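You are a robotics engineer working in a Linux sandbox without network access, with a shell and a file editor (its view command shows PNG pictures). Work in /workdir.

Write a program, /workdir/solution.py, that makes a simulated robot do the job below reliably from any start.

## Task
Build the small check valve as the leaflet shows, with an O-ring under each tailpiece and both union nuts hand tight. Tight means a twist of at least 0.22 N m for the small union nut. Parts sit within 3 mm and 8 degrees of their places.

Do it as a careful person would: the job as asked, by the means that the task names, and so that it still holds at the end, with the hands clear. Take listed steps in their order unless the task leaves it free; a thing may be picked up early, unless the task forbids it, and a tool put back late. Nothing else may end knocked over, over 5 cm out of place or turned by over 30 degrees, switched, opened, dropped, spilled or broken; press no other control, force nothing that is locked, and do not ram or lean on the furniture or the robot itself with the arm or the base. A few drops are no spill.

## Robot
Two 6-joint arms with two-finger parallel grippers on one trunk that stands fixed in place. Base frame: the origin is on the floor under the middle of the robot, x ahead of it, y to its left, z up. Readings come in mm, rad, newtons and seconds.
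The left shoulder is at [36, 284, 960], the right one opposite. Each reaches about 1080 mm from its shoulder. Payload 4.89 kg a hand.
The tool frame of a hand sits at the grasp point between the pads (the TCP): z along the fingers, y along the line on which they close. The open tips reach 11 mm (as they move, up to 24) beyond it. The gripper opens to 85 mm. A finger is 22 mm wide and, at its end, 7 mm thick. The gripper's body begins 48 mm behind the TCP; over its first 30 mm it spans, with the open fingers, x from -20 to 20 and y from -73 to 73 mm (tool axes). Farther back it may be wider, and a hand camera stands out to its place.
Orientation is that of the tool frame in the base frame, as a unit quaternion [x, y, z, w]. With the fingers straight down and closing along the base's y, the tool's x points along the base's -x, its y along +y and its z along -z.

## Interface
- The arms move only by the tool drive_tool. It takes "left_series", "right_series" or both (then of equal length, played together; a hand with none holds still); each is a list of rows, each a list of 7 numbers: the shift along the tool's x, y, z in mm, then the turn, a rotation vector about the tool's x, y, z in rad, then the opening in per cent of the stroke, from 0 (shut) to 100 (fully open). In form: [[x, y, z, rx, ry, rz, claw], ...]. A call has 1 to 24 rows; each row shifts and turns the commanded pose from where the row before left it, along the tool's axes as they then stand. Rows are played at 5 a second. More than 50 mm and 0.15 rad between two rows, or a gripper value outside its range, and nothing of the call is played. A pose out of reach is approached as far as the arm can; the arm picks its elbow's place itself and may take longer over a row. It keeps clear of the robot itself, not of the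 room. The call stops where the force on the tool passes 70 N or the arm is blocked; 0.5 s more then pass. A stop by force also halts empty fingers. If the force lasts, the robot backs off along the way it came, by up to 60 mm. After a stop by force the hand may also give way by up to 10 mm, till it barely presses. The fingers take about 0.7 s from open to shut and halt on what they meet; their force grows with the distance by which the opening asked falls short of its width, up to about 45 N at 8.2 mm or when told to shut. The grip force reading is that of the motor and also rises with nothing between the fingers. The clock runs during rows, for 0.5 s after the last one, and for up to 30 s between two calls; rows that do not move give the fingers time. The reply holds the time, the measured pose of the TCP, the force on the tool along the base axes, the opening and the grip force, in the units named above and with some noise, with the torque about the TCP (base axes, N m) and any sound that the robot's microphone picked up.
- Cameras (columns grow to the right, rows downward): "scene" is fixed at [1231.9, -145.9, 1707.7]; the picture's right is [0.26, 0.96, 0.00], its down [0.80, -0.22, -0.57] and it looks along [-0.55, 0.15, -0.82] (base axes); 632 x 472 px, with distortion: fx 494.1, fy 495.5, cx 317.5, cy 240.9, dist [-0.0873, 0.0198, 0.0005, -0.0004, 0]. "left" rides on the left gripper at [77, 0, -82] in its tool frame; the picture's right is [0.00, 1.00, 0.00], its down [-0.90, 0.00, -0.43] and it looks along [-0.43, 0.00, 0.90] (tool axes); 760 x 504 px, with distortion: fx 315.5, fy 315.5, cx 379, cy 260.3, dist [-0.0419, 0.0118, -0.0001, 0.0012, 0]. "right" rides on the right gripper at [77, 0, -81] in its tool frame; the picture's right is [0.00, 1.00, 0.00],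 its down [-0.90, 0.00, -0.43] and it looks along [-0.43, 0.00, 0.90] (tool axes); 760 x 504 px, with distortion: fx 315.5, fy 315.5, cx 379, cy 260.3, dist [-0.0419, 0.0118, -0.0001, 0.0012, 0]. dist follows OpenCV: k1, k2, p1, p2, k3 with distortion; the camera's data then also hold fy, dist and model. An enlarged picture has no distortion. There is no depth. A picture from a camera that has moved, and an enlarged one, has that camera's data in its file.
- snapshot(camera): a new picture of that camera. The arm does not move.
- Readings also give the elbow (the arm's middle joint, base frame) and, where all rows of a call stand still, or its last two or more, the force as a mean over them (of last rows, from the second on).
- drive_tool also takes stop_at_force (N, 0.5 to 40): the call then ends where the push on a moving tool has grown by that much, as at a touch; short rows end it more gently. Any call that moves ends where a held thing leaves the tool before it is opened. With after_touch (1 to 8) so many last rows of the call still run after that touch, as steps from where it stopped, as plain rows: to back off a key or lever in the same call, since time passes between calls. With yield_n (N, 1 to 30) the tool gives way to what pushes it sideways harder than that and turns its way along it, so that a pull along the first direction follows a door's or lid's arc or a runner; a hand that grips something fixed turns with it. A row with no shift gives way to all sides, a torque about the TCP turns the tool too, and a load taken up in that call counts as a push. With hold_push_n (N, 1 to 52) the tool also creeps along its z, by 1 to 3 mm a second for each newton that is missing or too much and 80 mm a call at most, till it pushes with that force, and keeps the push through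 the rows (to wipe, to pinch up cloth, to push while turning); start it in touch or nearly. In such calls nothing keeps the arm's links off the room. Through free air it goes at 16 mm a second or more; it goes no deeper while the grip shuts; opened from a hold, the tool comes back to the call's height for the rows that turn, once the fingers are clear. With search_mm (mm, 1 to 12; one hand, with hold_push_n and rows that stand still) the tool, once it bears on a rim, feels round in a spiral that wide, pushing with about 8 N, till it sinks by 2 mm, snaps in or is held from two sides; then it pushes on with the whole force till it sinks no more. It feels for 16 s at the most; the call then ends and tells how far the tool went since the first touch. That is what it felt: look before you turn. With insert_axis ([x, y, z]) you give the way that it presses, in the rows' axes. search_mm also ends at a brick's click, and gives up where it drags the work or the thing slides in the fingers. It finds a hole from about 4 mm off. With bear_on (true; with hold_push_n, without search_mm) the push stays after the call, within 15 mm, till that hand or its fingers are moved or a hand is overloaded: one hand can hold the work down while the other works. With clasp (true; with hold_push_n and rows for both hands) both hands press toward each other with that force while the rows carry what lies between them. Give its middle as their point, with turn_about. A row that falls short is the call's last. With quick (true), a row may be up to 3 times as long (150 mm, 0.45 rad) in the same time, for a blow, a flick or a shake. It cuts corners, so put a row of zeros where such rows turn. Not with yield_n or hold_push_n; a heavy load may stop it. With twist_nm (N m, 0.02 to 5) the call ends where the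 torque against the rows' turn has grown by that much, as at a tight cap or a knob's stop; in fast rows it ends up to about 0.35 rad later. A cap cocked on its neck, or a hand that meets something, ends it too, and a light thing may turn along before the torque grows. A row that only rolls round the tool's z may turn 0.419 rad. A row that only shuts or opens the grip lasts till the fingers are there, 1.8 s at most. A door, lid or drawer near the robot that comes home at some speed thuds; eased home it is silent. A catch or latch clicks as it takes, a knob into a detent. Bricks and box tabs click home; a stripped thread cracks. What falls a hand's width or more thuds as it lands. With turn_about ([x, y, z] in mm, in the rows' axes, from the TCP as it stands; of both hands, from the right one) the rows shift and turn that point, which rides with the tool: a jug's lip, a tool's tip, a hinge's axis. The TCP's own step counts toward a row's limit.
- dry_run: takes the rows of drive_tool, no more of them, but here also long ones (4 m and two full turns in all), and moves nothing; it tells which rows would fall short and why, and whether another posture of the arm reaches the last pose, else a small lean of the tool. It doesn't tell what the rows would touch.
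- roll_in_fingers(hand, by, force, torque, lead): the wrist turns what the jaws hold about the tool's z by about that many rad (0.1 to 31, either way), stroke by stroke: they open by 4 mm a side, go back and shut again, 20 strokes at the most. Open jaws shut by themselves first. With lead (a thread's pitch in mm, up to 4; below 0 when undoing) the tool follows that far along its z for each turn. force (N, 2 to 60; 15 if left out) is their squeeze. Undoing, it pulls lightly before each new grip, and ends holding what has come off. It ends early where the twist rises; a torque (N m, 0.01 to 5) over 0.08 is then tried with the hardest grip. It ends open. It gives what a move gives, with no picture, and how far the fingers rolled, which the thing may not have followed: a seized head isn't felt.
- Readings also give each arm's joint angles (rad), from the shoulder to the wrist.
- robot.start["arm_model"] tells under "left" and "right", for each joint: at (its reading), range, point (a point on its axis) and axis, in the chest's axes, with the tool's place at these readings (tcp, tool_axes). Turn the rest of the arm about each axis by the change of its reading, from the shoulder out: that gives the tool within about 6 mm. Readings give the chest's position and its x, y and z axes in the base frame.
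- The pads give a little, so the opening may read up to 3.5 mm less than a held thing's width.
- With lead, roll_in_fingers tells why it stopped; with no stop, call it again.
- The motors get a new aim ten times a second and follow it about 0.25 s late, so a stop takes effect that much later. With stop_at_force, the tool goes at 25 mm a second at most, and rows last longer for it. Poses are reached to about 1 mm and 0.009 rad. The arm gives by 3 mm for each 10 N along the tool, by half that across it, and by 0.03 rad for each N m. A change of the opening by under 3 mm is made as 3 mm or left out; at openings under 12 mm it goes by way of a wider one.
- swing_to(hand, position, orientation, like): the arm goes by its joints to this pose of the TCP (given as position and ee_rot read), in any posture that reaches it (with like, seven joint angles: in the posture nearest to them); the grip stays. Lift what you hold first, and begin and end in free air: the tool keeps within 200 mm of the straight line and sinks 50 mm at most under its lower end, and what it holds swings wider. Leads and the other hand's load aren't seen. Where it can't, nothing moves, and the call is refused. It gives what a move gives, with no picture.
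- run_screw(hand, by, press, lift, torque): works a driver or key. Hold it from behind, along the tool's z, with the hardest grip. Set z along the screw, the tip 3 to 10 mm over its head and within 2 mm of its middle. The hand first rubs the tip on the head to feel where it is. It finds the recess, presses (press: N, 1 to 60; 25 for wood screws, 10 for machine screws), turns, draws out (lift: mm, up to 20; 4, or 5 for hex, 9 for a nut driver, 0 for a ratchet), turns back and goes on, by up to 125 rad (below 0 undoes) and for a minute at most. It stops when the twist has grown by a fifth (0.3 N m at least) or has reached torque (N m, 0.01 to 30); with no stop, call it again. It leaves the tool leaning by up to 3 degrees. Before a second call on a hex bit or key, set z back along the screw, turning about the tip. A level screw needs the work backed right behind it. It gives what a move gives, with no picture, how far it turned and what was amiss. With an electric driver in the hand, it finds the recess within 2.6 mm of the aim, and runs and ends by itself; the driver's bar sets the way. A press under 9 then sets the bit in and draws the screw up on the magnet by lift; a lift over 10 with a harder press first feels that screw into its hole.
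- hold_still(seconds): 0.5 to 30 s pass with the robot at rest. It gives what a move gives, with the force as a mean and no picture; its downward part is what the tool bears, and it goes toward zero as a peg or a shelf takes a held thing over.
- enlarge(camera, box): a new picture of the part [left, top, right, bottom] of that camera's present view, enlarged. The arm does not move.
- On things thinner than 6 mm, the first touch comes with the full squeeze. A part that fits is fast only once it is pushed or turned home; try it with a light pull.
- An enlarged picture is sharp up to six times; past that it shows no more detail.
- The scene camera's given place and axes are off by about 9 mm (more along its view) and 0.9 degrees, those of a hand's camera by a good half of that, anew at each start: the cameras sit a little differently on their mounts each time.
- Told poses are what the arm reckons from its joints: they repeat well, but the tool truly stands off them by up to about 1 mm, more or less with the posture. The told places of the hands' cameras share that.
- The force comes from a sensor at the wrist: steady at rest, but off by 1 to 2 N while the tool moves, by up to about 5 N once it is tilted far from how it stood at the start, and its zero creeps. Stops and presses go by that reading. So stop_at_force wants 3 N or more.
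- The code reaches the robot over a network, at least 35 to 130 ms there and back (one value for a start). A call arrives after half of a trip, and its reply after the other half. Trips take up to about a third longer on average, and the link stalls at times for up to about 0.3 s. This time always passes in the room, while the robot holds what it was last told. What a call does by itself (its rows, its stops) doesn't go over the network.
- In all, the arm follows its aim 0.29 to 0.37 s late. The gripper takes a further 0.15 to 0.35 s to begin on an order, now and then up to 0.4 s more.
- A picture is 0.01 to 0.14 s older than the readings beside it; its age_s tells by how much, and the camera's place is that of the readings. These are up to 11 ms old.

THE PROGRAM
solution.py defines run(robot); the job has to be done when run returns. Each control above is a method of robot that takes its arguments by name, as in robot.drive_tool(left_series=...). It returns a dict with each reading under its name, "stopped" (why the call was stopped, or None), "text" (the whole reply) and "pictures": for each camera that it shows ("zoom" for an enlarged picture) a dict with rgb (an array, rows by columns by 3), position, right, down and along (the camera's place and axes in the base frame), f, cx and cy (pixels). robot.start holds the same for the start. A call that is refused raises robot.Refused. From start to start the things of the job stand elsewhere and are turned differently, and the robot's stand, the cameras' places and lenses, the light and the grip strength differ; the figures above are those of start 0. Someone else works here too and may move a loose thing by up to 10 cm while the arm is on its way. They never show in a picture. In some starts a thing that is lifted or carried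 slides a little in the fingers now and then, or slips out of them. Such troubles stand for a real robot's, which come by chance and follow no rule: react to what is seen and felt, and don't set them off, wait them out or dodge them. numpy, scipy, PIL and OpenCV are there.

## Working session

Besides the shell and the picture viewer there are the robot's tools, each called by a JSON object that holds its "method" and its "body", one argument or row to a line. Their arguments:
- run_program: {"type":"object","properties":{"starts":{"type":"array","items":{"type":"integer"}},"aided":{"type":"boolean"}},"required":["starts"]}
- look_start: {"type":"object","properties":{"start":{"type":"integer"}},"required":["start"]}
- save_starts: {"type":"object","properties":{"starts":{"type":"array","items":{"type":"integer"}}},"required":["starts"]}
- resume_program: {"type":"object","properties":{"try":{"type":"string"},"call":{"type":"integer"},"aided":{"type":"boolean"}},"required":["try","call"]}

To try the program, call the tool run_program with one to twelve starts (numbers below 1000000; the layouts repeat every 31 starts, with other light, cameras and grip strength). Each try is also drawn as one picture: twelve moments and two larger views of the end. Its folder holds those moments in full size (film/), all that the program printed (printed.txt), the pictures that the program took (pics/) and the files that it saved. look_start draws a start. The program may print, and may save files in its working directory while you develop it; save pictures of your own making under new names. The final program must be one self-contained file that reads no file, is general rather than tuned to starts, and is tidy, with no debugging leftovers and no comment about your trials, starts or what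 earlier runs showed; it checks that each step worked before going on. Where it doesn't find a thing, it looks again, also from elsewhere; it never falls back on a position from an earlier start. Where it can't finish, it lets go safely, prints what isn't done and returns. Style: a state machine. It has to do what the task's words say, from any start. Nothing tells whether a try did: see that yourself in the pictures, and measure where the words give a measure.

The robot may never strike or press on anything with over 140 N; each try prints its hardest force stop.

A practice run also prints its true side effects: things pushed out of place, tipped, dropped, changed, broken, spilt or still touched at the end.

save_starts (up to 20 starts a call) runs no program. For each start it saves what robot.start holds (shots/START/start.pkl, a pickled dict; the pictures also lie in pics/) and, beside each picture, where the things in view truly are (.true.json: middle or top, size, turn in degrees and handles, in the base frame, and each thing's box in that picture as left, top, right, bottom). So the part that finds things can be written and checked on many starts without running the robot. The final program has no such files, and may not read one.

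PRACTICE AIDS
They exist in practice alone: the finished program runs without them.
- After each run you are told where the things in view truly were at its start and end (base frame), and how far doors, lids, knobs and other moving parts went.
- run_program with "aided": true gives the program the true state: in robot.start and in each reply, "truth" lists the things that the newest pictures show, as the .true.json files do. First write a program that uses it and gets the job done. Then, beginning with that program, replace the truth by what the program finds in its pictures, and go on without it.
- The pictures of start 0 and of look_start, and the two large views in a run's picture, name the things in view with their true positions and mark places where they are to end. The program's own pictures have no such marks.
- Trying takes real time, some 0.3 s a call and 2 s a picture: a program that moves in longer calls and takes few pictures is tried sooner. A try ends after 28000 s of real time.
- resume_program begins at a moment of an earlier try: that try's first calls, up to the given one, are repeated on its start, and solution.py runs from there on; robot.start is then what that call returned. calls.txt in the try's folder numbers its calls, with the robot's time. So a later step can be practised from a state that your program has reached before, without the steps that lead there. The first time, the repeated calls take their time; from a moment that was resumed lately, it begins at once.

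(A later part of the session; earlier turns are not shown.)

```bash
cd /workdir; cat dev/p6_*.py dev/p7_*.py
```

```text
# ---------------------------------------------------------------- the parts of the job

@dataclass(frozen=True, eq=False)
class Kind:
    """A sort of part: how it looks, how it is held and how it goes onto the valve."""
    name: str
    shape: Shape
    merit: float            # of a true sighting in the survey
    share: float            # the least share of its edges that a close look must find
    hold: float             # height on the part at which the pads take it
    depth: float            # how far the fingertips reach past that point
    width: float            # the opening at which the pads meet it
    wide: float             # the opening before and after
    shut: float = 0.0       # the opening asked for to hold it
    wall: float = 0.0       # how far off its axis it is held
    seat: float = 0.0       # height of its foot over the valve's mouth when it is in place
    entry: tuple = ()       # lowest and highest such height at which it may be let go
    press: tuple = ()       # the opening with which it is pressed home, and the forces to try
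    ends: tuple = ()        # (radius, height) of the circles on its foot and on its head, the bore first

    @property
    def flat(self):
        return self.shape.height < 6

    def fills(self, opening):
        """Whether fingers that have shut to this opening can be holding the part."""
        return (self.shut or self.width - 2) - 2 < opening < 2 * self.shape.radius + 6


BODY_OUTLINE = [(10.5, 0), (19.8, 0), (19.8, 3), (21, 4.5), (21, 12.5), (19.8, 14), (19.8, 17.5, 0.9), (18.3, 17.5, 0.3),
                (18.3, 22, 0.3), (24, 22, 2), (24, 82, 2), (18.3, 82, 0.3), (18.3, 86.5, 0.3), (19.8, 86.5, 0.9),
                (19.8, 90), (21, 91.5), (21, 99.5), (19.8, 101), (19.8, 104), (15.6, 104), (15.6, 21, 0.3),
                (14.4, 21, 0.3), (14.4, 22), (10.5, 22)]
INLET, OUTLET = ([bore, (16.05, 0), (19.83, 0), (20.27, -0.6)] for bore in ((15.67, -0.65), (10.5, 0)))
INLET_UP = Kind("body", Shape("purple", BODY_OUTLINE, tint=purpleness, clear=True),
                merit=0.45, share=0.2, hold=70, depth=12, width=48.6, wide=64, ends=(OUTLET, INLET))
OUTLET_UP = replace(INLET_UP, ends=(INLET, OUTLET),
                    shape=Shape("purple", [(r, 104 - z, *fillet) for r, z, *fillet in BODY_OUTLINE[::-1]], tint=purpleness,
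                                clear=True))
CAGE = Kind("cage", Shape("grey", band(10.45, 13.92, 0, 5.5), band(6.95, 13.92, 24, 27), band(12.05, 13.92, 45, 50)),
            merit=0.58, share=0.4, hold=44, depth=6, width=28, wide=42, seat=-82, entry=(-35, -20),
            ends=([(10.45, 0), (13.92, 0)], [(12.05, 0), (13.92, 0)]))
BALL = Kind("ball", Shape("orange", [(0, 0), (11.5, 0, 11.5), (11.5, 23, 11.5), (0, 23)], tint=redness, sphere=True),
            merit=0.72, share=0.5, hold=11.5, depth=3.5, width=23, wide=38, seat=-57.3, entry=(-6.5, 0))
SEAL = Kind("seat seal", Shape("black", band(9.46, 13.92, 0, 5.3, 1.3), tint=darkness),
            merit=0.82, share=0.5, hold=2.65, depth=2.15, width=27.8, wide=38, shut=23.5, seat=-32, entry=(-2, 2))
CARRIER = Kind("carrier", Shape("white", [(10.55, 0), (14.3, 0), (15.22, 1.3), (15.22, 26.85), (10.55, 26.85)]),
               merit=0.93, share=0.55, hold=22, depth=6, width=30.5, wide=44, seat=-26.6, entry=(-14, -7), press=(0, (25, 38, 50)))
O_RING = Kind("O-ring", Shape("black", band(16.7, 19.32, 0, 2.62, 1.31), tint=darkness),
              merit=0.74, share=0.5, hold=1.31, depth=1.5, width=5.1, wide=14, wall=16.2, seat=-1.5, entry=(-1.5, 2),
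              press=(28, (15, 25, 36)))
TAILPIECE = Kind("tailpiece", Shape("white", [(10.5, 0), (20, 0), (20, 4.7), (17, 4.7), (17, 27), (13.9, 27), (13.5, 7),
                                              (10.5, 7)]),
                 merit=0.77, share=0.55, hold=17, depth=7, width=34.6, wide=52, seat=0, entry=(-3, 3))
NUT = Kind("union nut", Shape("white", [(22, 0), (25, 0), (25, 24, 2.4), (17.95, 24), (17.95, 19.2), (22, 19.2)]),
           merit=0.8, share=0.55, hold=13, depth=8, width=51.8, wide=64, seat=-3.7, entry=(-7, -1.5))
INSIDE, CAPS = [CAGE, BALL, SEAL, CARRIER], [TAILPIECE, NUT]
LEAFLET = INSIDE + 2 * [O_RING, *CAPS]
THREAD_LEAD, NUT_HOME, TIGHT = 3.0, -13.7, 0.22


@dataclass(eq=False)
class Thing:
    """A part, or the valve with what is fitted to it. While it is held, its pose is in the tool's frame."""
    kind: Kind
    pose: Pose = None
    fitted: list = field(default_factory=list)

    @property
    def shape(self):
        return self.kind.shape

    @property
    def hull(self):
        return np.concatenate([self.shape.hull] + [part.points for part in self.fitted])

    @property
    def points(self):
        return self.pose.at(self.hull)

    @property
    def middle(self):
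        return self.pose.at(self.shape.middle)

    @property
    def tilt(self):
        return angle_between(self.pose.z, UP)


class Valve(Thing):
    """The body with its parts. Its z points to the end that is being worked on, the mouth."""

    @property
    def mouth(self):
        return self.pose.shifted(self.pose.z * self.shape.height)

    def attach(self, kind, height):
        self.fitted.append(Thing(kind, on_axis((self.shape.height + height) * UP, UP)))

    def cap(self):
        """The tailpiece or nut that is uppermost on the mouth, if there is one."""
        return next((part for part in reversed(self.fitted) if part.kind in CAPS and part.pose.z[2] > 0), None)

    def change_ends(self):
        flip = self.shape.flip
        self.kind, self.pose = OUTLET_UP if self.kind is INLET_UP else INLET_UP, self.pose * flip
        for part in self.fitted:
            part.pose = flip * part.pose


class Missing(Setback):
    """A part is not where it was thought to be."""

    def __init__(self, thing):
        super().__init__(f"no {thing.kind.name} is at {thing.middle.round()}")
        self.kind, self.place = thing.kind, thing.middle


def grasps(kind):
    """Tool poses in the part's frame that take hold of it, each with its lean from the part's axis."""
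    leans = [0] if kind.flat else [0] + [way * lean for lean in (8, 15, 25, 35, 45, 60, 75, 90, 120, 135) for way in (1, -1)]
    for lean, turn, depth in itertools.product(vec(*leans) * DEG, np.arange(24) * 15 * DEG, (1, 0.55)):
        R = rot(UP * turn) @ rot(Y * lean) @ tool_down(0 * UP, 0).R
        point = kind.shape.middle + (kind.hold * UP - kind.shape.middle) * np.cos(lean) + kind.wall * R[:, 1]
        yield abs(lean), depth, Pose(point + R[:, 2] * (depth * kind.depth - fingertip(kind.width)), R)


# ---------------------------------------------------------------- looking closely, picking up and putting down

DIRECT_LEAN = 16 * DEG


def calibrate(bench, arm):
    """Finds how the camera really sits on the hand, from several views of the O-rings. Gives their height."""
    stands = bench.board.at(RING_STANDS + STAND_HEIGHT * UP)
    middle, side, seen = stands.mean(0), 1.4 * arm.outward, []
    for azimuth, slant, distance in ((0, 25, 330), (-side, 25, 235), (0, 49, 260), (0, -8, 250), (side, 25, 235), (0, 26, 168)):
        pose = arm.aiming(middle, azimuth, slant * DEG, distance)
        if arm.chain.reach(pose) is not None:
            bench.travel(arm, pose)
            arm.rest(1)
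            view = arm.look(middle, 72)
            for index, stand in enumerate(stands):
                share, ring = locate(O_RING.shape, view, on_axis(stand, UP), 14, range(-21, 22, 7), firmness=(0.003, 1e3))
                if share > 0.6:
                    seen.append((view.tool, view.camera.local(ring.p), index))

    def mount(x):
        return CAMERA_MOUNT * Pose(x[:3], rot(x[3:6] / 200))

    def misses(x):
        rings, rows = stands + x[6:].reshape(2, 3), [0.01 * x]
        for tool, sighting, index in seen:
            miss = (tool * mount(x)).local(rings[index]) - sighting
            rows.append(miss - 0.6 * unit(sighting) * (miss @ unit(sighting)))
        return np.concatenate(rows)

    best = least_squares(misses, np.zeros(12), loss="soft_l1", f_scale=0.3)
    if len(seen) < 6 or best.fun[12:].std() > 0.4:
        raise Setback(f"the {arm.side} camera does not see the O-rings well enough")
    arm.mount = mount(best.x)
    return np.median([(tool * arm.mount).at(sighting)[2] for tool, sighting, _ in seen])


def two_views(bench, arm, thing, point, radius, slant, distance, bias=0.0):
    """Enlarged pictures of the surroundings of a point on the thing, from two sides."""
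    facing = arm.facing(point)
    way = np.sign(wrapped(arm.yaw - facing)) or 1
    taken = bench.viewpoint(arm, point, round_about(facing + way), slant, distance, bias, thing)
    views = [arm.look(point, radius)]
    others = [azimuth for azimuth in round_about(taken - 2 * way) if abs(wrapped(azimuth - taken)) > 0.6]
    bench.viewpoint(arm, point, others, slant, distance, bias, thing)
    return views + [arm.look(point, radius)]


def inspect(bench, arm, thing):
    """Measures a loose part from near by, and makes sure of its kind and of which end is which."""
    shape = thing.shape
    views = two_views(bench, arm, thing, thing.middle, shape.size / 2 + 12, 27 * DEG, 230)
    guesses = [thing.pose]
    if 0.1 < thing.tilt < 1:
        guesses.append(thing.pose.turned(turn_onto(thing.pose.z, UP), thing.middle))
    found = [measure(shape, views, guess, 10) for guess in guesses]
    if thing.kind in (CARRIER, TAILPIECE, NUT):
        share, pose = measure(shape, views, max(found, key=first)[1] * shape.flip, 3)
        found.append((share - 0.08 * np.sign(-pose.z[2]), pose))
    share, pose = max(found, key=first)
    if share < thing.kind.share:
        raise Missing(thing)
    thing.pose = pose
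    bench.add(thing)
    if thing.kind.ends and not thing.fitted:
        tell_ends(bench, arm, thing)


def tell_ends(bench, arm, thing):
    """Looks into the end that shows best, and turns the pose round if that end has the other one's bore."""
    toward = 2 * UP - heading(arm.facing(thing.middle))
    ends = thing.pose * Pose(0 * UP, thing.shape.flip.R), thing.pose.shifted(thing.shape.height * thing.pose.z)
    index = int(ends[1].z @ toward > 0)
    end, lying = ends[index], abs(thing.pose.z[2]) < 0.5
    azimuths = round_about(bearing(-end.z), count=4) if lying else round_about(arm.yaw)
    bench.viewpoint(arm, end.p, azimuths, (40 if lying else 20) * DEG, 210, target=thing)
    view = arm.look(end.p, 28)
    merits = [find_circles([view], circles[:1], end, 3)[0] for circles in thing.kind.ends]
    if max(merits) < 0.5:
        raise Missing(thing)
    if np.argmax(merits) != index:
        thing.pose = thing.pose * thing.shape.flip


def stand_off(tool, thing, width):
    """How far back from its hold the hand is well clear of the part."""
    return fingertip(width) - tool.local(thing.points)[:, 2].min() + 22


def plan_grasp(bench, arm, thing):
    """The best hold that this arm can take: along the part's axis if it can, with room. Gives (cost, lean, pose)."""
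    kind, own, foot = thing.kind, dots(thing.points), thing.hull[:, 2].min()
    level = abs(thing.pose.z[2]) > 0.998
    frame = Pose(thing.pose.p, axes_from(thing.pose.z, bench.board.R[:, 0] if level else UP))
    obstacles, facing, options = bench.obstacles(arm, [thing]), heading(arm.facing(thing.middle)), []
    for lean, depth, grasp in grasps(kind):
        tool = frame * grasp
        tilt = angle_between(tool.z, -UP) / DEG
        askew = 40 * abs(tool.R[2, 1]) + 10 * kind.flat * abs(tool.R[:, 1] @ bench.board.R[:, 1])
        lowest = min(grasp.at(hand_corners(kind.width))[:, 2].min(), grasp.at(-242 * UP)[2] - 75)
        awkward = 50 * (lowest < foot + 1 and not kind.flat) + 2 * max(0, tilt - 40)
        if tilt < 75:
            options.append((lean / DEG + awkward + askew + 14 * (1 - depth) + 2 * tool.R[:, 0] @ facing, lean, tool))
    best = (np.inf, None, None)
    for cost, lean, tool in sorted(options, key=first):
        if cost >= best[0]:
            break
        if hand_gap(tool, kind.wide, own) < 1.5 or (bench.hand_headroom(tool, kind.width) < 1.2 and not kind.flat):
            continue
        room = bench.access(arm, tool, kind.wide, stand_off(tool, thing, kind.wide), obstacles)
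        if room > 2:
            best = min(best, (cost + 2.5 * max(0, 14 - room), lean, tool), key=first)
    return best


def sight(arm, shape, guess):
    """The pose of a part between or just before the fingers, or None if it does not show there."""
    share, pose = locate(shape, arm.look(guess.at(shape.middle), shape.size / 2 + 8), guess, 7)
    return on_axis(pose.p, pose.z) if share > 0.4 else None


def measure_hold(arm):
    """Measures how the part sits in the fingers, and the valve by its cap. Tells whether it is there."""
    thing = arm.held
    if isinstance(thing, Valve):
        cap = thing.cap()
        seen = cap and thing.pose.z[2] < -0.7 and sight(arm, cap.shape, arm.pose * thing.pose * cap.pose)
        if seen:
            thing.pose = arm.pose.inverse() * seen * cap.pose.inverse()
        return True
    squash = np.diag([1, min(1, arm.width / thing.kind.width) if thing.kind.shut else 1, 1])
    seen = sight(arm, thing.shape, arm.pose * thing.pose.turned(squash, thing.middle))
    if seen:
        thing.pose = arm.pose.inverse() * seen
    return bool(seen)


def check_hold(arm):
    """Makes sure that the part is still in the fingers, and how it sits there."""
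    kind = arm.held.kind
    gripped = kind.fills(arm.width)
    if not (gripped and measure_hold(arm)):
        if kind.shut or not gripped:
            arm.held = None
        raise Setback(f"the {kind.name} does not sit properly in the fingers")


def take_hold(bench, arm, thing, shut):
    """Shuts the fingers on the part at its known place."""
    arm.grip(shut)
    if not thing.kind.fills(arm.width):
        raise Missing(thing)
    bench.things = [each for each in bench.things if each is not thing]
    arm.held, thing.pose = thing, arm.pose.inverse() * thing.pose


def hand_over(giver, taker):
    """Shuts the taker's fingers on what the giver holds, so that the giver may let go."""
    thing = giver.held
    taker.grip(0)
    if not thing.kind.fills(taker.width):
        raise Setback(f"the {taker.side} hand has no hold of the {thing.kind.name}")
    giver.held, taker.held, thing.pose = None, thing, taker.pose.inverse() * giver.pose * thing.pose


def pick(bench, arm, thing):
    """Picks up a part that has just been measured. Gives the lean of the hold."""
    kind, shape = thing.kind, thing.shape
    _, lean, tool = plan_grasp(bench, arm, thing)
    if tool is None:
        raise Setback(f"the {arm.side} hand cannot get at the {kind.name}")
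    back = stand_off(tool, thing, kind.wide)
    bench.travel(arm, tool.shifted(-back * tool.z))
    arm.rest(1)
    share, seen = locate(shape, arm.look(thing.middle, shape.size / 2 + 8), thing.pose, 4, firmness=(1, 10))
    if share < 0.5 * kind.share or norm(seen.at(shape.middle) - thing.middle) > 3 + shape.size / 25:
        raise Missing(thing)
    arm.move(tool.shifted((16 - back) * tool.z), speed=60, exact=True)
    on_floor = kind.flat and bench.headroom(thing.points) < 3
    if arm.feel(tool.shifted(1.5 * on_floor * tool.z), 20, 4 if kind.flat else 7):
        if norm(arm.pose.p - tool.p) > 2.5:
            raise Setback(f"the fingers met something on their way to the {kind.name}")
        arm.move(arm.pose.shifted(-0.4 * tool.z))
    take_hold(bench, arm, thing, kind.shut)
    arm.move(arm.pose.shifted(35 * UP), speed=60)
    check_hold(arm)
    return lean


def resting_places(bench, thing):
    """Flat places on the board, the roomiest and handiest first; for the valve, those on the mat."""
    local = np.mgrid[-190:191:10, -70:71:10, 0:1].reshape(3, -1).T
    on_mat = (abs(local[:, :2]) < MAT_HALF - 23).all(1)
    off_mat = (abs(local[:, :2]) > MAT_HALF + thing.shape.radius + 3).any(1)
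    places, others = bench.board.at(local), bench.points([thing])
    room = (cdist(places[:, :2], others[:, :2]) - 0.4 * (others[:, 2] - bench.board.p[2])).min(1)
    near, far = np.sort([norm((places - arm.chain.base)[:, :2]) for arm in bench.arms], 0)
    merit = np.minimum(room, 90) - 0.4 * np.maximum(far - Arm.REACH, 0) - 200 * (near > Arm.REACH - 10) - 0.02 * norm(local)
    merit += 60 * on_mat * isinstance(thing, Valve)
    chosen = []
    for index in np.argsort(-merit):
        if (on_mat[index] or off_mat[index]) and all(norm(places[index] - place) > 18 for place in chosen):
            chosen.append(places[index])
    return chosen[:25]


def plan_rest(bench, arm):
    """The tool's pose that stands the held part on a free place, or else lays it there."""
    thing, obstacles = arm.held, bench.obstacles(arm)
    places = resting_places(bench, thing)
    for pitches, wanted in itertools.product(((0,), (np.pi / 2, -np.pi / 2)), (12, 4)):
        for place, pitch in itertools.product(places, pitches):
            for yaw in round_about(arm.facing(place) + np.pi * (pitch > 0)):
                tool = arm.placing(0 * UP, yaw, pitch)
                tool = tool.shifted(place - tool.at(thing.middle))
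                tool = tool.shifted(UP * (0.2 - bench.headroom(tool.at(thing.points))))
                if tool.z[2] > -0.2 or bench.hand_headroom(tool, arm.width) < 1 and not thing.kind.flat:
                    continue
                back = stand_off(Pose(0 * UP, np.eye(3)), thing, thing.kind.wide)
                if (sphere_gap(dots(tool.at(thing.points[::3])), obstacles) > wanted
                        and bench.access(arm, tool, thing.kind.wide, back, obstacles) > wanted):
                    return tool
    raise Setback(f"there is no place to put the {thing.kind.name} down")


def let_go(arm):
    """Opens the fingers and draws them back off the part. Gives the part."""
    thing, arm.held = arm.held, None
    thing.pose = arm.pose * thing.pose
    arm.grip(thing.kind.wide)
    arm.move(arm.pose.shifted(-stand_off(arm.pose, thing, arm.width) * arm.pose.z), speed=80)
    return thing


def put_down(bench, arm):
    """Sets the held part down, allowing for how it has shifted in the fingers on the way."""
    tool, planned = plan_rest(bench, arm), arm.held.pose
    bench.travel(arm, tool.shifted(25 * UP))
    measure_hold(arm)
    R = turn_onto(arm.held.pose.z, planned.z)
    tool = tool * Pose(planned.p - R @ arm.held.pose.p, R)
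    arm.move(tool.shifted(20 * UP))
    arm.feel(tool.shifted(-8 * UP), 10, 4)
    bench.add(let_go(arm))


def free_hand(bench, arm):
    """Puts down whatever the hand holds, at worst right where it is; else opens the hand and backs away."""
    if arm.held and arm.held.kind.fills(arm.width):
        arm.follow([arm.pose.shifted(35 * UP)], 60)
        try:
            put_down(bench, arm)
        except Setback:
            arm.feel(arm.pose.shifted(-400 * UP), 25, 5)
    if not arm.parked:
        arm.held = None
        arm.grip(arm.width + 14)
        arm.follow([arm.pose.shifted(-60 * arm.pose.z)], 80)
    bench.park(arm)
```

```bash
cd /workdir; cat dev/p8_*.py
```

```text
# ---------------------------------------------------------------- the job

class State(Enum):
    CALIBRATE = auto()
    SURVEY = auto()
    STAND = auto()
    FETCH = auto()
    INSERT = auto()
    CHECK = auto()
    PRESS = auto()
    SCREW = auto()
    TIGHTEN = auto()
    TURN_OVER = auto()
    RECOVER = auto()
    FINISH = auto()
    DONE = auto()


STATION = vec(620, 40, 980)
STATION_AZIMUTH = 40 * DEG
LYING = leaning(np.pi / 2, 24)


def resting_axes(kind):
    """The ways in which a part usually rests, and those in which it may after a fall."""
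    if kind.ends:
        return [UP] + LYING[:12], [-UP] + LYING[12:] + leaning(20 * DEG, 8) + leaning(78 * DEG, 16)
    if kind is BALL:
        return [UP], []
    return ([UP], leaning(15 * DEG, 8)) if kind.flat else ([UP] + leaning(22 * DEG, 8), [-UP] + LYING)


def over_nut(nut, arm):
    """The pose, next to the arm's present one, in which the fingers take the nut along its axis."""
    return Pose(nut.at((NUT.hold - NUT.depth + fingertip(NUT.width)) * UP), axes_from(-nut.z, arm.pose.R[:, 0]))


def overlap(one, other):
    """Whether either thing's middle lies inside the other."""
    def inside(thing, point):
        local, heights = thing.pose.local(point), thing.hull[:, 2]
        return norm(local[:2]) < thing.shape.radius + 6 and heights.min() - 12 < local[2] < heights.max() + 12
    return inside(one, other.middle) or inside(other, one.middle)


class Job:
    """Builds the valve. Each state has a method of its name, which does that step and gives the next state."""
    PATIENCE, STEP_LIMIT = 4, 28

    def __init__(self, robot):
        readings = dict(robot.start)
        self.arms = [Arm(robot, side, readings, readings["arm_model"][side]) for side in ("left", "right")]
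        self.worker, self.holder = self.arms    # the one nearer to the valve turns the nuts, the other holds against it
        self.bench = None
        self.calibrated = False
        self.valve = Valve(INLET_UP)
        self.todo = list(LEAFLET)
        self.released = False       # the next part has been let go over the valve
        self.surveyed = False       # nothing has been moved since the last survey
        self.doubts = []
        self.setbacks = self.steps = 0

    def step(self, state):
        self.steps += 1
        try:
            if self.steps > self.STEP_LIMIT and state is not State.FINISH:
                return State.FINISH
            return getattr(self, state.name.lower())()
        except (Setback, self.worker.robot.Refused) as trouble:
            print(f"{state.name.lower()}: {trouble}")
            if isinstance(trouble, Missing):
                self.doubts.append(trouble)
            self.setbacks += 1
            return State.DONE if state is State.FINISH else State.RECOVER if self.setbacks <= self.PATIENCE else State.FINISH

    def advance(self, state):
        """Counts the next part as fitted, and goes on to that state."""
        self.todo.pop(0)
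        self.released, self.setbacks, self.steps = False, 0, 0
        return state

    # ---- finding things

    def calibrate(self):
        merit, board = find_board([arm.look() for arm in self.arms])
        self.bench = bench = self.bench or Bench(board, self.arms)
        heights = []
        for arm in (self.holder, self.worker):
            bench.make_way_for(arm)
            heights.append(calibrate(bench, arm))
        bench.board = bench.board.shifted(UP * (np.mean(heights) - STAND_HEIGHT - bench.board.p[2]))
        self.calibrated = True
        return State.SURVEY

    def survey(self):
        bench, groups = self.bench, []
        turn, shift = ((0, 0), (0.35, -40), (-0.35, 40))[self.setbacks % 3]
        for arm in sorted(self.arms, key=lambda each: each.parked):
            bench.make_way_for(arm)
            arm.grip(STROKE)
            groups.append([])
            for x in (-170, 30, 230):
                azimuths = round_about(-arm.outward * (np.pi / 2 + turn))
                bench.viewpoint(arm, bench.board.at((x, 50 + shift, 0)), azimuths, 18 * DEG, 340)
                groups[-1].append(arm.look())
        survey = Survey(bench, groups)
        bench.things, bench.clutter = [], survey.clutter()
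        for thing in reversed(self.identify(survey)):
            bench.add(thing)
        if self.valve not in bench.things:
            raise Setback("the valve's body is not in sight")
        self.surveyed = True
        return State.STAND

    def identify(self, survey):
        """Shares out the survey's sightings among the valve and the parts still to be fitted, the clearest first."""
        things, sightings, found = [self.valve] + [Thing(kind) for kind in self.todo], [], {}
        for stage in range(2):
            for kind, thing in {thing.kind: thing for thing in things if found.get(thing, 0) < 0.8}.items():
                for merit, pose in survey.candidates(thing, resting_axes(kind)[stage]):
                    doubts = sum(each.kind is kind and norm(each.place - pose.at(kind.shape.middle)) < kind.shape.size / 3 for each in self.doubts)
                    sightings.append((merit / kind.merit * 0.7 ** doubts * 0.92 ** stage, kind, pose))
            found = {}
            for merit, kind, pose in sorted(sightings, key=first, reverse=True):
                thing = next((each for each in things if each.kind is kind and each not in found), None)
                if thing and merit > 0.45:
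                    thing.pose = pose
                    if not any(overlap(thing, other) for other in found):
                        found[thing] = merit
        return list(found)

    def arm_for(self, thing):
        """Chooses the arm that takes the thing best and opens its hand."""
        def cost(arm):
            relay = thing is not self.valve and not arm.reaches(self.valve.mouth.p)
            return plan_grasp(self.bench, arm, thing)[0] + 25 * relay + 4 * arm.parked + arm.distance(thing.middle) / 100

        arm = min(self.arms, key=cost)
        self.bench.make_way_for(arm)
        arm.grip(thing.kind.wide)
        return arm

    def look_at_top(self, arm, slant):
        valve = self.valve
        above = 12 * bool(valve.cap())
        load = max(0, arm.held.points[:, 2].max() - 24) if arm.held else 0
        return two_views(self.bench, arm, valve, valve.mouth.at(above * UP), 30 + above / 2, slant, 180 + above + load,
                         11 * DEG * bool(arm.held))

    def find_top(self, arm, slant=18 * DEG):
        """Measures where the standing valve is, by its mouth or by what caps it. Gives the pictures."""
        valve, cap, views = self.valve, self.valve.cap(), self.look_at_top(arm, slant)
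        if cap:
            share, pose = measure(cap.shape, views, valve.pose * cap.pose, 8)
            if share < cap.kind.share:
                raise Missing(valve)
            valve.pose = valve.pose.shifted((pose.p - valve.pose.p) * (1, 1, 0))
            cap.pose = valve.pose.inverse() * pose
        else:
            merit, mouth = find_circles(views, valve.kind.ends[1], valve.mouth, 7)
            if merit < 0.5:
                raise Missing(valve)
            valve.pose = valve.pose.shifted(mouth.p - valve.mouth.p)
        return views

    # ---- the steps

    def stand(self):
        """Sees to it that the valve stands on the mat with the right end up."""
        bench, valve = self.bench, self.valve
        arm = self.arm_for(valve)
        if not (valve.fitted and self.stands_well()):
            inspect(bench, arm, valve)
        if not self.stands_well():
            pick(bench, arm, valve)
            put_down(bench, arm)
            return State.STAND
        self.worker, self.holder = sorted(self.arms, key=lambda each: each.distance(valve.middle))
        valve.pose = on_axis(valve.middle - valve.shape.middle, UP)
        valve.pose = valve.pose.shifted(UP * (0.5 - bench.headroom(valve.points)))
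        if valve.fitted and not self.released:
            self.find_top(arm)
        return State.FINISH if not self.todo else State.CHECK if self.released else State.FETCH

    def stands_well(self):
        valve = self.valve
        on_mat = (abs(self.bench.board.local(valve.middle)[:2]) < MAT_HALF - 19).all()
        return on_mat and valve.tilt < 12 * DEG and any(arm.reaches(valve.middle) for arm in self.arms)

    def fetch(self):
        """Picks up the next part; if it cannot go onto the valve as it is held, stands it on a better place first."""
        bench, kind = self.bench, self.todo[0]
        thing = next((each for each in bench.things if each.kind is kind), None)
        if not thing:
            raise Setback(f"no {kind.name} is in sight")
        arm = self.arm_for(thing)
        inspect(bench, arm, thing)
        lean = pick(bench, arm, thing)
        self.surveyed = False
        if lean <= DIRECT_LEAN and arm.reaches(self.valve.mouth.p):
            return State.INSERT
        put_down(bench, arm)
        return State.FETCH

    def insert(self):
        """Lowers the held part into or onto the mouth, feeling for contact, and lets go if it went deep enough."""
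        bench, valve, kind = self.bench, self.valve, self.todo[0]
        arm = next(each for each in self.arms if each.held)
        lowest, highest = kind.entry
        for _ in range(2):
            self.find_top(arm)
            mouth = valve.mouth.p
            top = mouth + UP * (valve.points[:, 2].max() - mouth[2])
            obstacles = bench.obstacles(arm, [valve])
            yaw = max(round_about(arm.yaw),
                      key=lambda yaw: min(15, bench.access(arm, arm.placing(mouth + lowest * UP, yaw), kind.wide, 80, obstacles)))
            bench.travel(arm, arm.placing(top + 20 * UP, yaw))
            check_hold(arm)
            arm.move(arm.placing(top + 4 * UP, yaw), speed=40, exact=True)
            arm.heard = ""
            arm.feel(arm.placing(mouth + lowest * UP, yaw), 3 if kind.flat else 6, 3 if kind.flat else 4)
            if ((arm.pose * arm.held.pose).p - mouth)[2] < highest:
                self.released = True
                valve.attach(kind, kind.seat)
                if kind.wall:
                    arm.move(arm.pose.shifted(UP * (0.5 if kind.fills(arm.width) else 4)))
                let_go(arm)
                return State.CHECK
            arm.move(arm.placing(top + 25 * UP, yaw), speed=40)
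            check_hold(arm)
        raise Setback(f"the {kind.name} does not go onto the valve")

    def check(self):
        """Looks whether the part that was let go lies in its place.

        What goes inside may still hang high or aslant: the carrier only comes flush once all under it is home.
        """
        valve, kind = self.valve, self.todo[0]
        arm = next(each for each in self.arms if not each.parked)
        if not arm.reaches(valve.mouth.p):
            arm = self.worker
        self.bench.make_way_for(arm)
        views = self.look_at_top(arm, 22 * DEG) if kind in CAPS else self.find_top(arm, 9 * DEG)
        seat, shape, best = valve.mouth.shifted(kind.seat * UP), kind.shape, (0, None)
        rise, tilt = (19, 28 * DEG) if kind in INSIDE else (3, 8 * DEG)
        guesses = [seat.shifted(height * UP) for height in (0, 8, 16)]
        guesses += [seat.shifted(2 * UP).turned(turn_onto(UP, axis), seat.p) for axis in leaning(18 * DEG, 8)]
        for share, pose in (measure(shape, views, guess, 6) for guess in guesses):
            miss = pose.at(shape.middle) - seat.at(shape.middle)
            if share > kind.share and norm(miss[:2]) < 3 and miss[2] < rise and angle_between(pose.z, UP) < tilt:
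                valve.fitted[-1].pose = valve.pose.inverse() * (on_axis(pose.p, UP) if kind in CAPS else seat)
                return State.PRESS if kind.press else State.SCREW if kind is NUT else self.advance(State.FETCH)
            best = max(best, (share, pose), key=first)
        share, pose = best
        if share > kind.share and (kind not in INSIDE or pose.at(kind.hold * UP)[2] > valve.mouth.p[2] + kind.depth):
            self.bench.add(Thing(kind, pose))
        elif not self.surveyed:
            raise Setback(f"the {kind.name} is not in its place")
        valve.fitted.pop()
        self.released = False
        return State.FETCH

    def press(self):
        """Presses a push fit home with the fingertips, no harder than it takes to make it snap."""
        valve, kind = self.valve, self.todo[0]
        arm = next(each for each in self.arms if not each.parked)
        opening, forces = kind.press
        tips = valve.mouth.p + fingertip(opening) * UP
        arm.grip(opening)
        self.bench.travel(arm, tool_down(tips + 35 * UP, arm.facing(tips)))
        arm.move(tool_down(tips + 24 * UP, arm.facing(tips)), speed=60, exact=True)
        arm.feel(arm.aim.shifted(-28 * UP), 10, 4)
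        for force in forces:
            arm.push(force, 8)
            if "snap" in arm.heard:
                break
        arm.ease(force)
        arm.move(arm.pose.shifted(8 * UP))
        arm.feel(arm.pose.shifted(-20 * UP), 6, 4)
        height = (arm.pose.p - tips)[2]
        arm.move(arm.pose.shifted(35 * UP))
        if height > 1.8:
            raise Setback(f"the {kind.name} stands {height:.1f} mm proud")
        return self.advance(State.FETCH)

    def face_nut(self, guess):
        """Sets the open fingers squarely round the nut, with the wrist wound back for a full stroke. Gives its pose."""
        arm = self.worker
        arm.grip(NUT.wide)
        arm.move(over_nut(guess, arm), speed=60)
        arm.roll(arm.wrist_room(-1))
        nut = sight(arm, NUT.shape, guess)
        if not nut or angle_between(nut.z, UP) > 20 * DEG:
            raise Setback("the nut is not between the fingers")
        if angle_between(nut.z, UP) < 2 * DEG:
            nut = on_axis(nut.at(NUT.shape.middle) - NUT.shape.middle, UP)
        arm.move(over_nut(nut, arm), speed=30, exact=True)
        return nut

    def screw(self):
        """Runs the nut most of the way down while a push keeps the valve from turning on the mat."""
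        arm, valve = self.worker, self.valve
        self.bench.make_way_for(arm)
        arm.grip(NUT.wide)
        nut = valve.pose * valve.cap().pose
        self.bench.travel(arm, tool_down(nut.p + 75 * UP, arm.facing(nut.p)))
        for _ in range(8):
            nut = self.face_nut(nut)
            height = (nut.p - valve.mouth.p)[2]
            valve.pose = valve.pose.shifted((nut.p - valve.pose.p) * (1, 1, 0))
            valve.cap().pose = on_axis((valve.shape.height + height) * UP, UP)
            if height < NUT_HOME + THREAD_LEAD + 0.5:
                return State.TIGHTEN
            arm.grip(0)
            arm.push(20, 3)
            angle = arm.wrist_room(1)
            arm.roll(angle, hold_push_n=20)
            arm.ease(20)
            nut = nut.shifted(-UP * THREAD_LEAD * angle / (2 * np.pi))
        raise Setback("the nut does not run down its thread")

    def tighten(self):
        """Lifts the valve by its nut into the other hand, which holds the barrel while the nut is turned tight."""
        bench, valve, worker, holder = self.bench, self.valve, self.worker, self.holder
        cap = valve.cap()
        take_hold(bench, worker, valve, 0)
        worker.move(worker.pose.shifted(40 * UP), speed=50)
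        station, inward = STATION * (1, worker.outward, 1), heading(STATION_AZIMUTH * worker.outward)
        foot, yaw = station - valve.shape.middle, worker.facing(station)
        bench.travel(worker, worker.placing(foot, yaw))
        side = Pose(station - 6 * inward, axes_from(inward, -UP))
        holder.grip(75)
        bench.travel(holder, side.shifted(-70 * side.z))
        check_hold(worker)
        worker.move(worker.placing(foot, yaw), speed=30, exact=True)
        holder.move(side, speed=50, exact=True)
        hand_over(worker, holder)
        for _ in range(4):
            nut = self.face_nut(holder.pose * valve.pose * cap.pose)
            valve.pose = holder.pose.inverse() * nut * cap.pose.inverse()
            twist = self.turn_nut()
            check_hold(holder)
            if twist:
                print(f"nut tight at {twist:.2f} N m")
                cap.pose = on_axis((valve.shape.height + NUT_HOME) * UP, UP)
                valve.change_ends()
                return self.advance(State.TURN_OVER)
        raise Setback("the nut does not come tight")

    def turn_nut(self):
        """One stroke: briskly while the nut runs free, then in small steps. Gives the twist, if it came tight."""
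        arm = self.worker
        zero = arm.moment[2]
        arm.grip(0)
        if abs(arm.width - NUT.width) > 3:
            raise Setback("the nut is not in the fingers")
        twists = []
        while arm.wrist_room(1, 2.95) > 0.05:
            if arm.wrist_room(1) > 0.5 and (not twists or len(twists) > 6 and max(twists[-3:]) < TIGHT / 2):
                arm.roll(arm.wrist_room(1) - 0.3, 0.12, THREAD_LEAD, twist_nm=TIGHT / 2)
                twists = []
            arm.roll(0.04, lead=THREAD_LEAD, pause=2)
            twists.append(arm.moment[2] - zero)
            if len(twists) > 1 and min(twists[-2:]) > TIGHT and np.mean(twists[-2:]) > 1.5 * TIGHT:
                return max(twists)
            if twists[-1] > 2.3 * TIGHT:
                return twists[-1]
        return None

    def turn_over(self):
        """The holder rolls the valve over; the other hand takes its upper end and stands it on the mat again."""
        bench, valve, worker, holder = self.bench, self.valve, self.worker, self.holder
        worker.grip(70)
        worker.move(worker.pose.shifted(110 * UP))
        holder.roll(holder.wrist_room(holder.outward, 2.97), 0.2)
        body, cap = holder.pose * valve.pose, valve.cap()
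        tips = cap.pose.p[2] + NUT.hold - NUT.depth if cap else 70
        grasp = Pose((tips + fingertip(50)) * UP, body.R.T @ axes_from(-body.z, holder.pose.z))
        bench.travel(worker, (body * grasp).shifted(65 * body.z))
        check_hold(holder)
        if cap:
            seen = sight(worker, cap.shape, body * cap.pose)
            if not seen:
                raise Setback("the valve's upper end is not in sight")
            body = body.turned(turn_onto(body.z, seen.z), body.at(cap.pose.p)).shifted(seen.p - body.at(cap.pose.p))
        else:
            mouth = body.shifted(valve.shape.height * body.z)
            merit, seen = find_circles([worker.look(mouth.p, 34)], valve.kind.ends[1], mouth, 9)
            body = body.shifted((seen.p - mouth.p) * (merit > 0.6))
        worker.move((body * grasp).shifted(60 * body.z), speed=50)
        if worker.feel(body * grasp, 25, 10):
            raise Setback("the fingers met something on their way to the valve")
        valve.pose = holder.pose.inverse() * body
        hand_over(holder, worker)
        holder.grip(80)
        holder.move(holder.pose.shifted(-90 * holder.pose.z))
        bench.park(holder)
        check_hold(worker)
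        put_down(bench, worker)
        self.surveyed = False
        return State.STAND

    def recover(self):
        for arm in sorted(self.arms, key=lambda each: bool(each.held)):
            free_hand(self.bench, arm)
        return State.SURVEY if self.calibrated else State.CALIBRATE

    def finish(self):
        if self.todo:
            print("not done:", ", ".join(kind.name for kind in self.todo))
        self.recover()
        return State.DONE


def run(robot):
    job, state = Job(robot), State.CALIBRATE
    while state is not State.DONE:
        state = job.step(state)
```

```bash
cd /workdir; cat dev/p3_*.py dev/p4_*.py
```

```text
# ---------------------------------------------------------------- one arm

class Setback(Exception):
    """A step did not work out; the job goes on with a fresh look."""


class Arm:
    """Motion, grip and camera of one hand. Both arms share one dict of readings."""
    REACH = 825             # from its base, with the tool pointing down

    def __init__(self, robot, side, readings, model):
        self.robot, self.side, self.readings = robot, side, readings
        self.chain = Chain(model, Pose(vec(*readings["chest position"]), np.array(readings["chest axes"]).T))
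        self.outward = np.sign(self.chain.base[1])
        self.home = vec(0.45 * self.outward * self.chain.axes[0, 2], -0.05, 1.4, 1.6, np.pi / 2, 0)
        self.mount = CAMERA_MOUNT
        self.lens = readings["pictures"][side]
        self.white = np.percentile(self.lens["rgb"].reshape(-1, 3), 85, axis=0)
        self.opening = min(self.width, STROKE)
        self.aim = self.pose
        self.held = None
        self.heard = ""

    def _read(self, name):
        return np.array(self.readings[f"{self.side}_{name}"], float)

    @property
    def pose(self):
        return Pose(self._read("position"), Rotation.from_quat(self._read("ee_rot")).as_matrix())

    @property
    def q(self):
        return self._read("joint angles")[Chain.JOINTS]

    @property
    def parked(self):
        return abs(self.q - self.home).max() < 0.1

    @property
    def yaw(self):
        return bearing(-self.pose.R[:, 0])

    @property
    def width(self):
        return float(self._read("width"))

    @property
    def spread(self):
        return max(self.opening, self.width)

    @property
    def moment(self):
        return self._read("moment")

    def play(self, steps, **options):
        """Plays (shift, turn) steps in the tool's axes. Gives why the robot stopped, or None."""
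        rows = [[*map(float, step), float(np.clip(100 * self.opening / STROKE, 0, 100))] for step in steps]
        for begin in range(0, len(rows), 24):
            reply = self.robot.drive_tool(**{f"{self.side}_series": rows[begin:begin + 24]}, **options)
            self.readings.update(reply)
            self.heard += reply.get("heard") or ""
            if reply["stopped"]:
                self.aim = self.pose
                return reply["stopped"]
        return None

    def follow(self, poses, speed=150.0, spin=0.6, **options):
        """Goes through the poses at the given mm/s and rad/s."""
        steps, last = [], self.aim
        for pose in poses:
            count = int(max(norm(pose.p - last.p) / speed, norm(rotvec(last.R.T @ pose.R)) / spin) * 5) + 1
            for a, b in itertools.pairwise(last.toward(pose, k / count) for k in range(count + 1)):
                steps.append(np.r_[a.local(b.p), rotvec(a.R.T @ b.R)])
            last = pose
        self.aim = last
        stopped = self.play(steps, **options)
        self.aim = self.aim.toward(self.pose, 1.0 if norm(self.aim.p - self.pose.p) > 1.5 else 0.25)
        return stopped

    def move(self, *poses, speed=150.0, exact=False):
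        """A move through free air; an exact one is corrected till the reading agrees."""
        stopped = self.follow(poses, speed)
        if stopped and "left the tool" in stopped and not self.held:
            stopped = self.follow(poses[-1:], speed)
        for _ in range(4):
            if stopped or norm(self.pose.p - poses[-1].p) < (0.7 if exact else 4):
                break
            stopped = self.follow(poses[-1:], speed)
        if stopped or norm(self.pose.p - poses[-1].p) > 8:
            raise Setback(f"the {self.side} arm was stopped: {stopped}")

    def feel(self, pose, speed, force):
        """Goes toward the pose till it touches something. Tells whether it did."""
        stopped = self.follow([pose], speed, stop_at_force=force)
        self.aim = self.pose
        return bool(stopped)

    def push(self, force, rows):
        self.play(np.zeros((rows, 6)), hold_push_n=force)

    def ease(self, force):
        """Ends a push of this force; the arm's aim then still lies deeper than its tool."""
        self.play([(0, 0, -0.2 * force, 0, 0, 0)] * 2)
        self.aim = self.pose

    def roll(self, angle, step=0.4, lead=0.0, pause=0, **options):
        """Turns the tool about its own axis, going on by lead for each full turn. Gives why it stopped, or None."""
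        count, advance = int(abs(angle) / step) + 1, lead * angle / (2 * np.pi)
        self.aim = self.aim * Pose(UP * advance, rot(UP * angle))
        return self.play([(0, 0, advance / count, 0, 0, angle / count)] * count + [np.zeros(6)] * pause, **options)

    def wrist_room(self, way, limit=2.8):
        """The roll, that way round (1 or -1), that takes the wrist to its limit."""
        tool, _, axes = self.chain.forward(self.q)
        return way * limit - np.sign(axes[5] @ tool.z) * self.q[5]

    def swing(self, route):
        """Goes through these sets of joint angles."""
        self.move(*(self.chain.forward(q)[0] for q in joint_steps(route, 0.1)[1:]), speed=240)

    def rest(self, rows=2):
        self.play(np.zeros((rows, 6)))

    def grip(self, opening):
        self.opening = float(np.clip(opening, 0, STROKE))
        self.rest(1)

    def look(self, point=None, radius=None):
        """A picture of all that the camera sees, or an enlarged one of the surroundings of a point."""
        if point is None:
            picture = self.robot.snapshot(camera=self.side)["pictures"][self.side]
        else:
            whole = View(self.lens, self.pose, self.mount, self.width, self.white)
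            half = vec(whole.extent[0] / whole.extent[1], 1) * np.clip(1.1 * radius * whole.scale(point), 42, 245)
            low = np.clip(whole.project(point) - half, 0, whole.extent - 2 * half)
            picture = self.robot.enlarge(camera=self.side, box=[*map(float, low), *map(float, low + 2 * half)])
            picture = picture["pictures"]["zoom"]
        axes = Rotation.from_matrix(np.column_stack([picture[k] for k in ("right", "down", "along")])).as_matrix()
        return View(picture, Pose(self.pose.p, axes @ CAMERA_AXES.T), self.mount, self.width, self.white)

    def aiming(self, point, azimuth, slant, distance, bias=0.0):
        """The tool's pose for a look at the point, slanting down toward azimuth; bias moves it up in the picture."""
        sight, axis = (heading(azimuth) * np.sin(angle) - UP * np.cos(angle) for angle in (slant, slant + bias))
        return Pose(point - distance * sight, axes_from(axis, heading(azimuth + np.pi / 2))) * self.mount.inverse()

    def placing(self, foot, yaw, pitch=0.0):
        """The tool's pose that brings the held part's foot there, upright or pitched about the fingers' line."""
        part = self.held.pose
        return Pose(foot, rot(UP * yaw) @ rot(Y * pitch)) * Pose(part.p, axes_from(part.z, np.cross(Y, part.z))).inverse()

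    def facing(self, point):
        return bearing(point - self.chain.base)

    def distance(self, point):
        return norm((point - self.chain.base)[:2])

    def reaches(self, point):
        """Whether the arm can work straight down on this point."""
        return self.distance(point) < self.REACH

    def spheres(self, q):
        """The tool's pose, and spheres (x, y, z, radius) round the arm from the elbow to the flange."""
        tool, points, _ = self.chain.forward(q)
        centres = np.r_[np.linspace(points[2], points[3], 7), [points[4], tool.at((0, 0, -242)), points[5]]]
        return tool, np.c_[centres, [66, 50, 50, 50, 50, 50, 62, 62, 62, 48]]


def joint_steps(route, step):
    legs = [np.linspace(a, b, int(abs(b - a).max() / step) + 2)[1:] for a, b in itertools.pairwise(route)]
    return np.concatenate([route[:1], *legs])


def tool_down(point, yaw):
    """The tool pointing down; at yaw 0 the camera is on the robot's side and the fingers close along y."""
    return Pose(np.asarray(point, float), axes_from(-UP, -heading(yaw)))


# ---------------------------------------------------------------- the bench, and ways through the air above it

BOARD_HALF, MAT_HALF = vec(280, 95), vec(60, 75)
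BOARD_THICKNESS, MAT_THICKNESS, STAND_HEIGHT = 10.0, 1.4, 9.0
RING_STANDS, SEAL_STAND = vec((-235, -40, 0), (-235, 45, 0)), vec(95, -50, 0)
HAND_SPHERES = np.array([(0, -40, -10, 30), (0, 40, -10, 30), (0, -40, -65, 42), (0, 40, -65, 42),
                         (78, 0, -97, 34), (0, 0, -110, 58)], float)
BOX_CORNERS = np.array(list(itertools.product((0, 1), repeat=3)))


def hand_corners(width):
    return hand_boxes(width)[:, BOX_CORNERS, (0, 1, 2)].reshape(-1, 3)


def box_gap(boxes, points):
    """Each point's distance from the nearest box; negative inside."""
    beyond = np.maximum(boxes[:, 0] - points[:, None], points[:, None] - boxes[:, 1])
    return (norm(np.maximum(beyond, 0)) + np.minimum(beyond.max(-1), 0)).min(1)


def hand_gap(tool, width, spheres):
    """How far the hand stays from these spheres, up to 40 mm."""
    local = tool.local(spheres[:, :3])
    near = (abs(local - (22, 0, -62)) - spheres[:, 3:] < (117, 118, 128)).all(1)
    return (box_gap(hand_boxes(width), local[near]) - spheres[near, 3]).min(initial=40)


def sphere_gap(these, those):
    return (cdist(these[:, :3], those[:, :3]) - these[:, 3:] - those[:, 3]).min(initial=40)


def dots(points):
    return np.c_[points, np.zeros(len(points))]


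class Bench:
    """What is known of the work place: the board, the parts on and beside it, and the rest of the clutter."""
    LEAFLET_SIDE = np.array([[(-430, 310, -50), (900, 900, 280)]], float)
    STAND = np.array([22 * heading(turn) + STAND_HEIGHT * UP for turn in np.arange(16) * np.pi / 8])

    def __init__(self, board, arms):
        self.board, self.arms = board, arms
        self.things = []
        unknown = np.mgrid[-330:400:25, -150:300:25, 115:116].reshape(3, -1).T
        self.clutter = self.board.at(unknown[norm((unknown - RING_STANDS.mean(0))[:, :2]) > 110])

    def floor(self, points, margin=0.0):
        """Height of the mat, the board or the table under the points."""
        across = abs(self.board.local(points)[..., :2]) - margin
        on_mat, on_board = (across < MAT_HALF).all(-1), (across < BOARD_HALF).all(-1)
        return self.board.p[2] + MAT_THICKNESS * on_mat - BOARD_THICKNESS * ~on_board

    def headroom(self, points):
        return (points[:, 2] - self.floor(points, 2)).min()

    def hand_headroom(self, tool, width):
        return self.headroom(tool.at(hand_corners(width)))

    def points(self, without=()):
        stands = self.board.at(np.vstack([RING_STANDS, SEAL_STAND])[:, None] + self.STAND).reshape(-1, 3)
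        fixed = [self.clutter] if any(thing.kind.flat for thing in without) else [self.clutter, stands]
        return np.concatenate(fixed + [thing.points for thing in self.things if thing not in without])

    def add(self, thing):
        """Takes note of a part's new place; what the survey saw there was that part."""
        self.things = [thing] + [each for each in self.things if each is not thing]
        self.clutter = self.clutter[cdist(self.clutter, np.vstack([thing.points, thing.middle])).min(1) > 13]

    def other(self, arm):
        return next(each for each in self.arms if each is not arm)

    def obstacles(self, arm, without=()):
        """All that this arm has to keep clear of, as spheres."""
        other = self.other(arm)
        tool, links = other.spheres(other.q)
        load = tool.at(other.held.points) if other.held else np.zeros((0, 3))
        hand = np.c_[tool.at(HAND_SPHERES[:, :3]), HAND_SPHERES[:, 3]]
        return np.concatenate([dots(self.points(without)), links, hand, dots(load)])

    def arm_gap(self, arm, q, obstacles):
        """How far the arm's links stay from everything, and its hand from the leaflet's side of the table."""
        tool, links = arm.spheres(q)
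        whole = np.r_[links, np.c_[tool.at(HAND_SPHERES[:, :3]), HAND_SPHERES[:, 3]]]
        return min(sphere_gap(links, obstacles), self.headroom(links[:, :3] - links[:, 3:] * UP),
                   (box_gap(self.LEAFLET_SIDE, self.board.local(whole[:, :3])) - whole[:, 3]).min())

    def room(self, arm, q, obstacles):
        """How far the arm, its hand and its load stay from everything at these joint angles, up to 40 mm."""
        tool = arm.chain.forward(q)[0]
        gaps = [hand_gap(tool, arm.spread, obstacles), self.hand_headroom(tool, arm.spread), self.arm_gap(arm, q, obstacles)]
        if arm.held:
            load = tool.at(arm.held.points[::3])
            near = norm(obstacles[:, :3] - load.mean(0)) - obstacles[:, 3] < 130
            gaps += [self.headroom(load), sphere_gap(dots(load), obstacles[near])]
        return min(gaps)

    def access(self, arm, tool, width, back, obstacles):
        """How much room the hand has at this pose and on its way there from that far back; none if out of reach."""
        q = arm.chain.reach(tool)
        ends = tool.shifted(-back * tool.z), tool.shifted(40 * UP)
        if q is None or abs(q[5]) > 2.8 or any(arm.chain.solve(end, q) is None for end in ends):
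            return 0.0
        on_the_way = (hand_gap(tool.shifted(-share * back * tool.z), width, obstacles) for share in (0, 0.5, 1))
        return min(self.arm_gap(arm, q, obstacles) - 5, *on_the_way)

    def clearing_lift(self, arm, q):
        """The turn of the shoulder that lifts hand and load above the tallest part, wherever that may stand."""
        tool = arm.chain.forward(q)[0]
        lowest = tool.at(np.vstack([fingertip(arm.spread) * UP] + ([arm.held.points] if arm.held else [])))[:, 2].min()
        tallest = max((thing.points[:, 2].max() for thing in self.things), default=0)
        return max(0, tallest + 10 - lowest) / norm((tool.p - arm.chain.base)[:2])

    def travel(self, arm, pose, q=None):
        """Swings the arm to the pose, lifting it from the shoulder as far as the way needs."""
        start, goal = arm.q, arm.chain.reach(pose) if q is None else q
        if goal is None:
            raise Setback(f"the {arm.side} arm cannot reach {pose.p.round()}")
        obstacles = self.obstacles(arm)
        wanted = min(20, self.room(arm, start, obstacles) - 2, self.room(arm, goal, obstacles) - 2)
        far = norm((pose.p - arm.pose.p)[:2]) > 90
        best, least_lifts = (-np.inf, None), far * vec(*(self.clearing_lift(arm, end) for end in (start, goal)))
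        for lifts in least_lifts + sorted(itertools.product((0, 0.05, 0.1, 0.2, 0.35), repeat=2), key=sum):
            route = [start] + [end - (0, lift, 0, 0, 0, 0) for end, lift in zip((start, goal), lifts) if lift] + [goal]
            least = wanted
            for step in joint_steps(route, 0.04):
                least = min(least, self.room(arm, step, obstacles))
                if least <= best[0]:
                    break
            best = max(best, (least, route), key=first)
            if best[0] >= wanted:
                break
        if best[0] < min(wanted, 3):
            raise Setback(f"the {arm.side} arm has no free way to {pose.p.round()}")
        arm.swing(best[1])

    def viewpoint(self, arm, point, azimuths, slant, distance, bias=0.0, target=None):
        """Moves the camera to a free place that sees the point, as near as may be to the first wish.

        Gives the azimuth taken.
        """
        obstacles, hiding = self.obstacles(arm), self.points([target] if target else ()) - point
        choices = itertools.product(enumerate(azimuths), (0, -12, 12, 25, 37), (1, 1.3))
        for (_, azimuth), more, farther in sorted(choices, key=lambda c: c[0][0] + abs(c[1]) / 2 + 20 * c[2]):
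            pose = arm.aiming(point, azimuth, slant + more * DEG, distance * farther, bias)
            along = hiding @ unit((pose * arm.mount).p - point)
            if target and np.any((along > 25) & (norm(hiding) ** 2 - along ** 2 < 15 ** 2)):
                continue
            q = arm.chain.reach(pose)
            if q is not None and self.room(arm, q, obstacles) > 14:
                self.travel(arm, pose, q)
                arm.rest(1)
                return azimuth
        raise Setback(f"the {arm.side} camera has no place from which to see {point.round()}")

    def park(self, arm):
        """Takes the arm up and out to its own side."""
        if not arm.parked:
            self.travel(arm, arm.chain.forward(arm.home)[0], arm.home)

    def make_way_for(self, arm):
        self.park(self.other(arm))


def round_about(azimuth, step=20 * DEG, count=9):
    """Azimuths in the order of their distance from the given one."""
    return [azimuth + step * k for k in sorted(range(1 - count, count + 1), key=abs)]


def find_board(views):
    """The plywood board's top face, known by its colour round the dark mat. Gives (merit, pose)."""
    grid = np.dstack(np.meshgrid(np.arange(200, 1300, 4.0), np.arange(-500, 500, 4.0)))
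    around = np.dstack(np.meshgrid(np.arange(-80, 81), np.arange(-45, 46))) * 4.0
    found = []
    for height in range(730, 820, 10):
        points = np.dstack([grid, np.full(grid.shape[:2], height)])
        wood = np.zeros(grid.shape[:2], np.float32)
        for view in views:
            red, green, blue = np.moveaxis(view.colours(view.project(points)), -1, 0)
            warm = np.clip(((np.minimum(red, 1.3 * green) - blue) / (red + blue + 20) - 0.15) * 12, -1, 1)
            wood += warm * view.shows(points) / len(views)
        for yaw in np.arange(-20, 21, 2) * DEG:
            local = abs(around @ rot(UP * yaw)[:2, :2])
            board, mat, border = ((local < half).all(-1) for half in (BOARD_HALF, MAT_HALF, BOARD_HALF + 30))
            stencil = ((2.0 * (board & ~mat) - border) / border.sum()).astype(np.float32)
            _, merit, _, (column, row) = cv2.minMaxLoc(cv2.matchTemplate(wood, stencil, cv2.TM_CCORR))
            found.append((merit, Pose(points[row + 45, column + 80], rot(UP * yaw))))
    return max(found, key=first)
```

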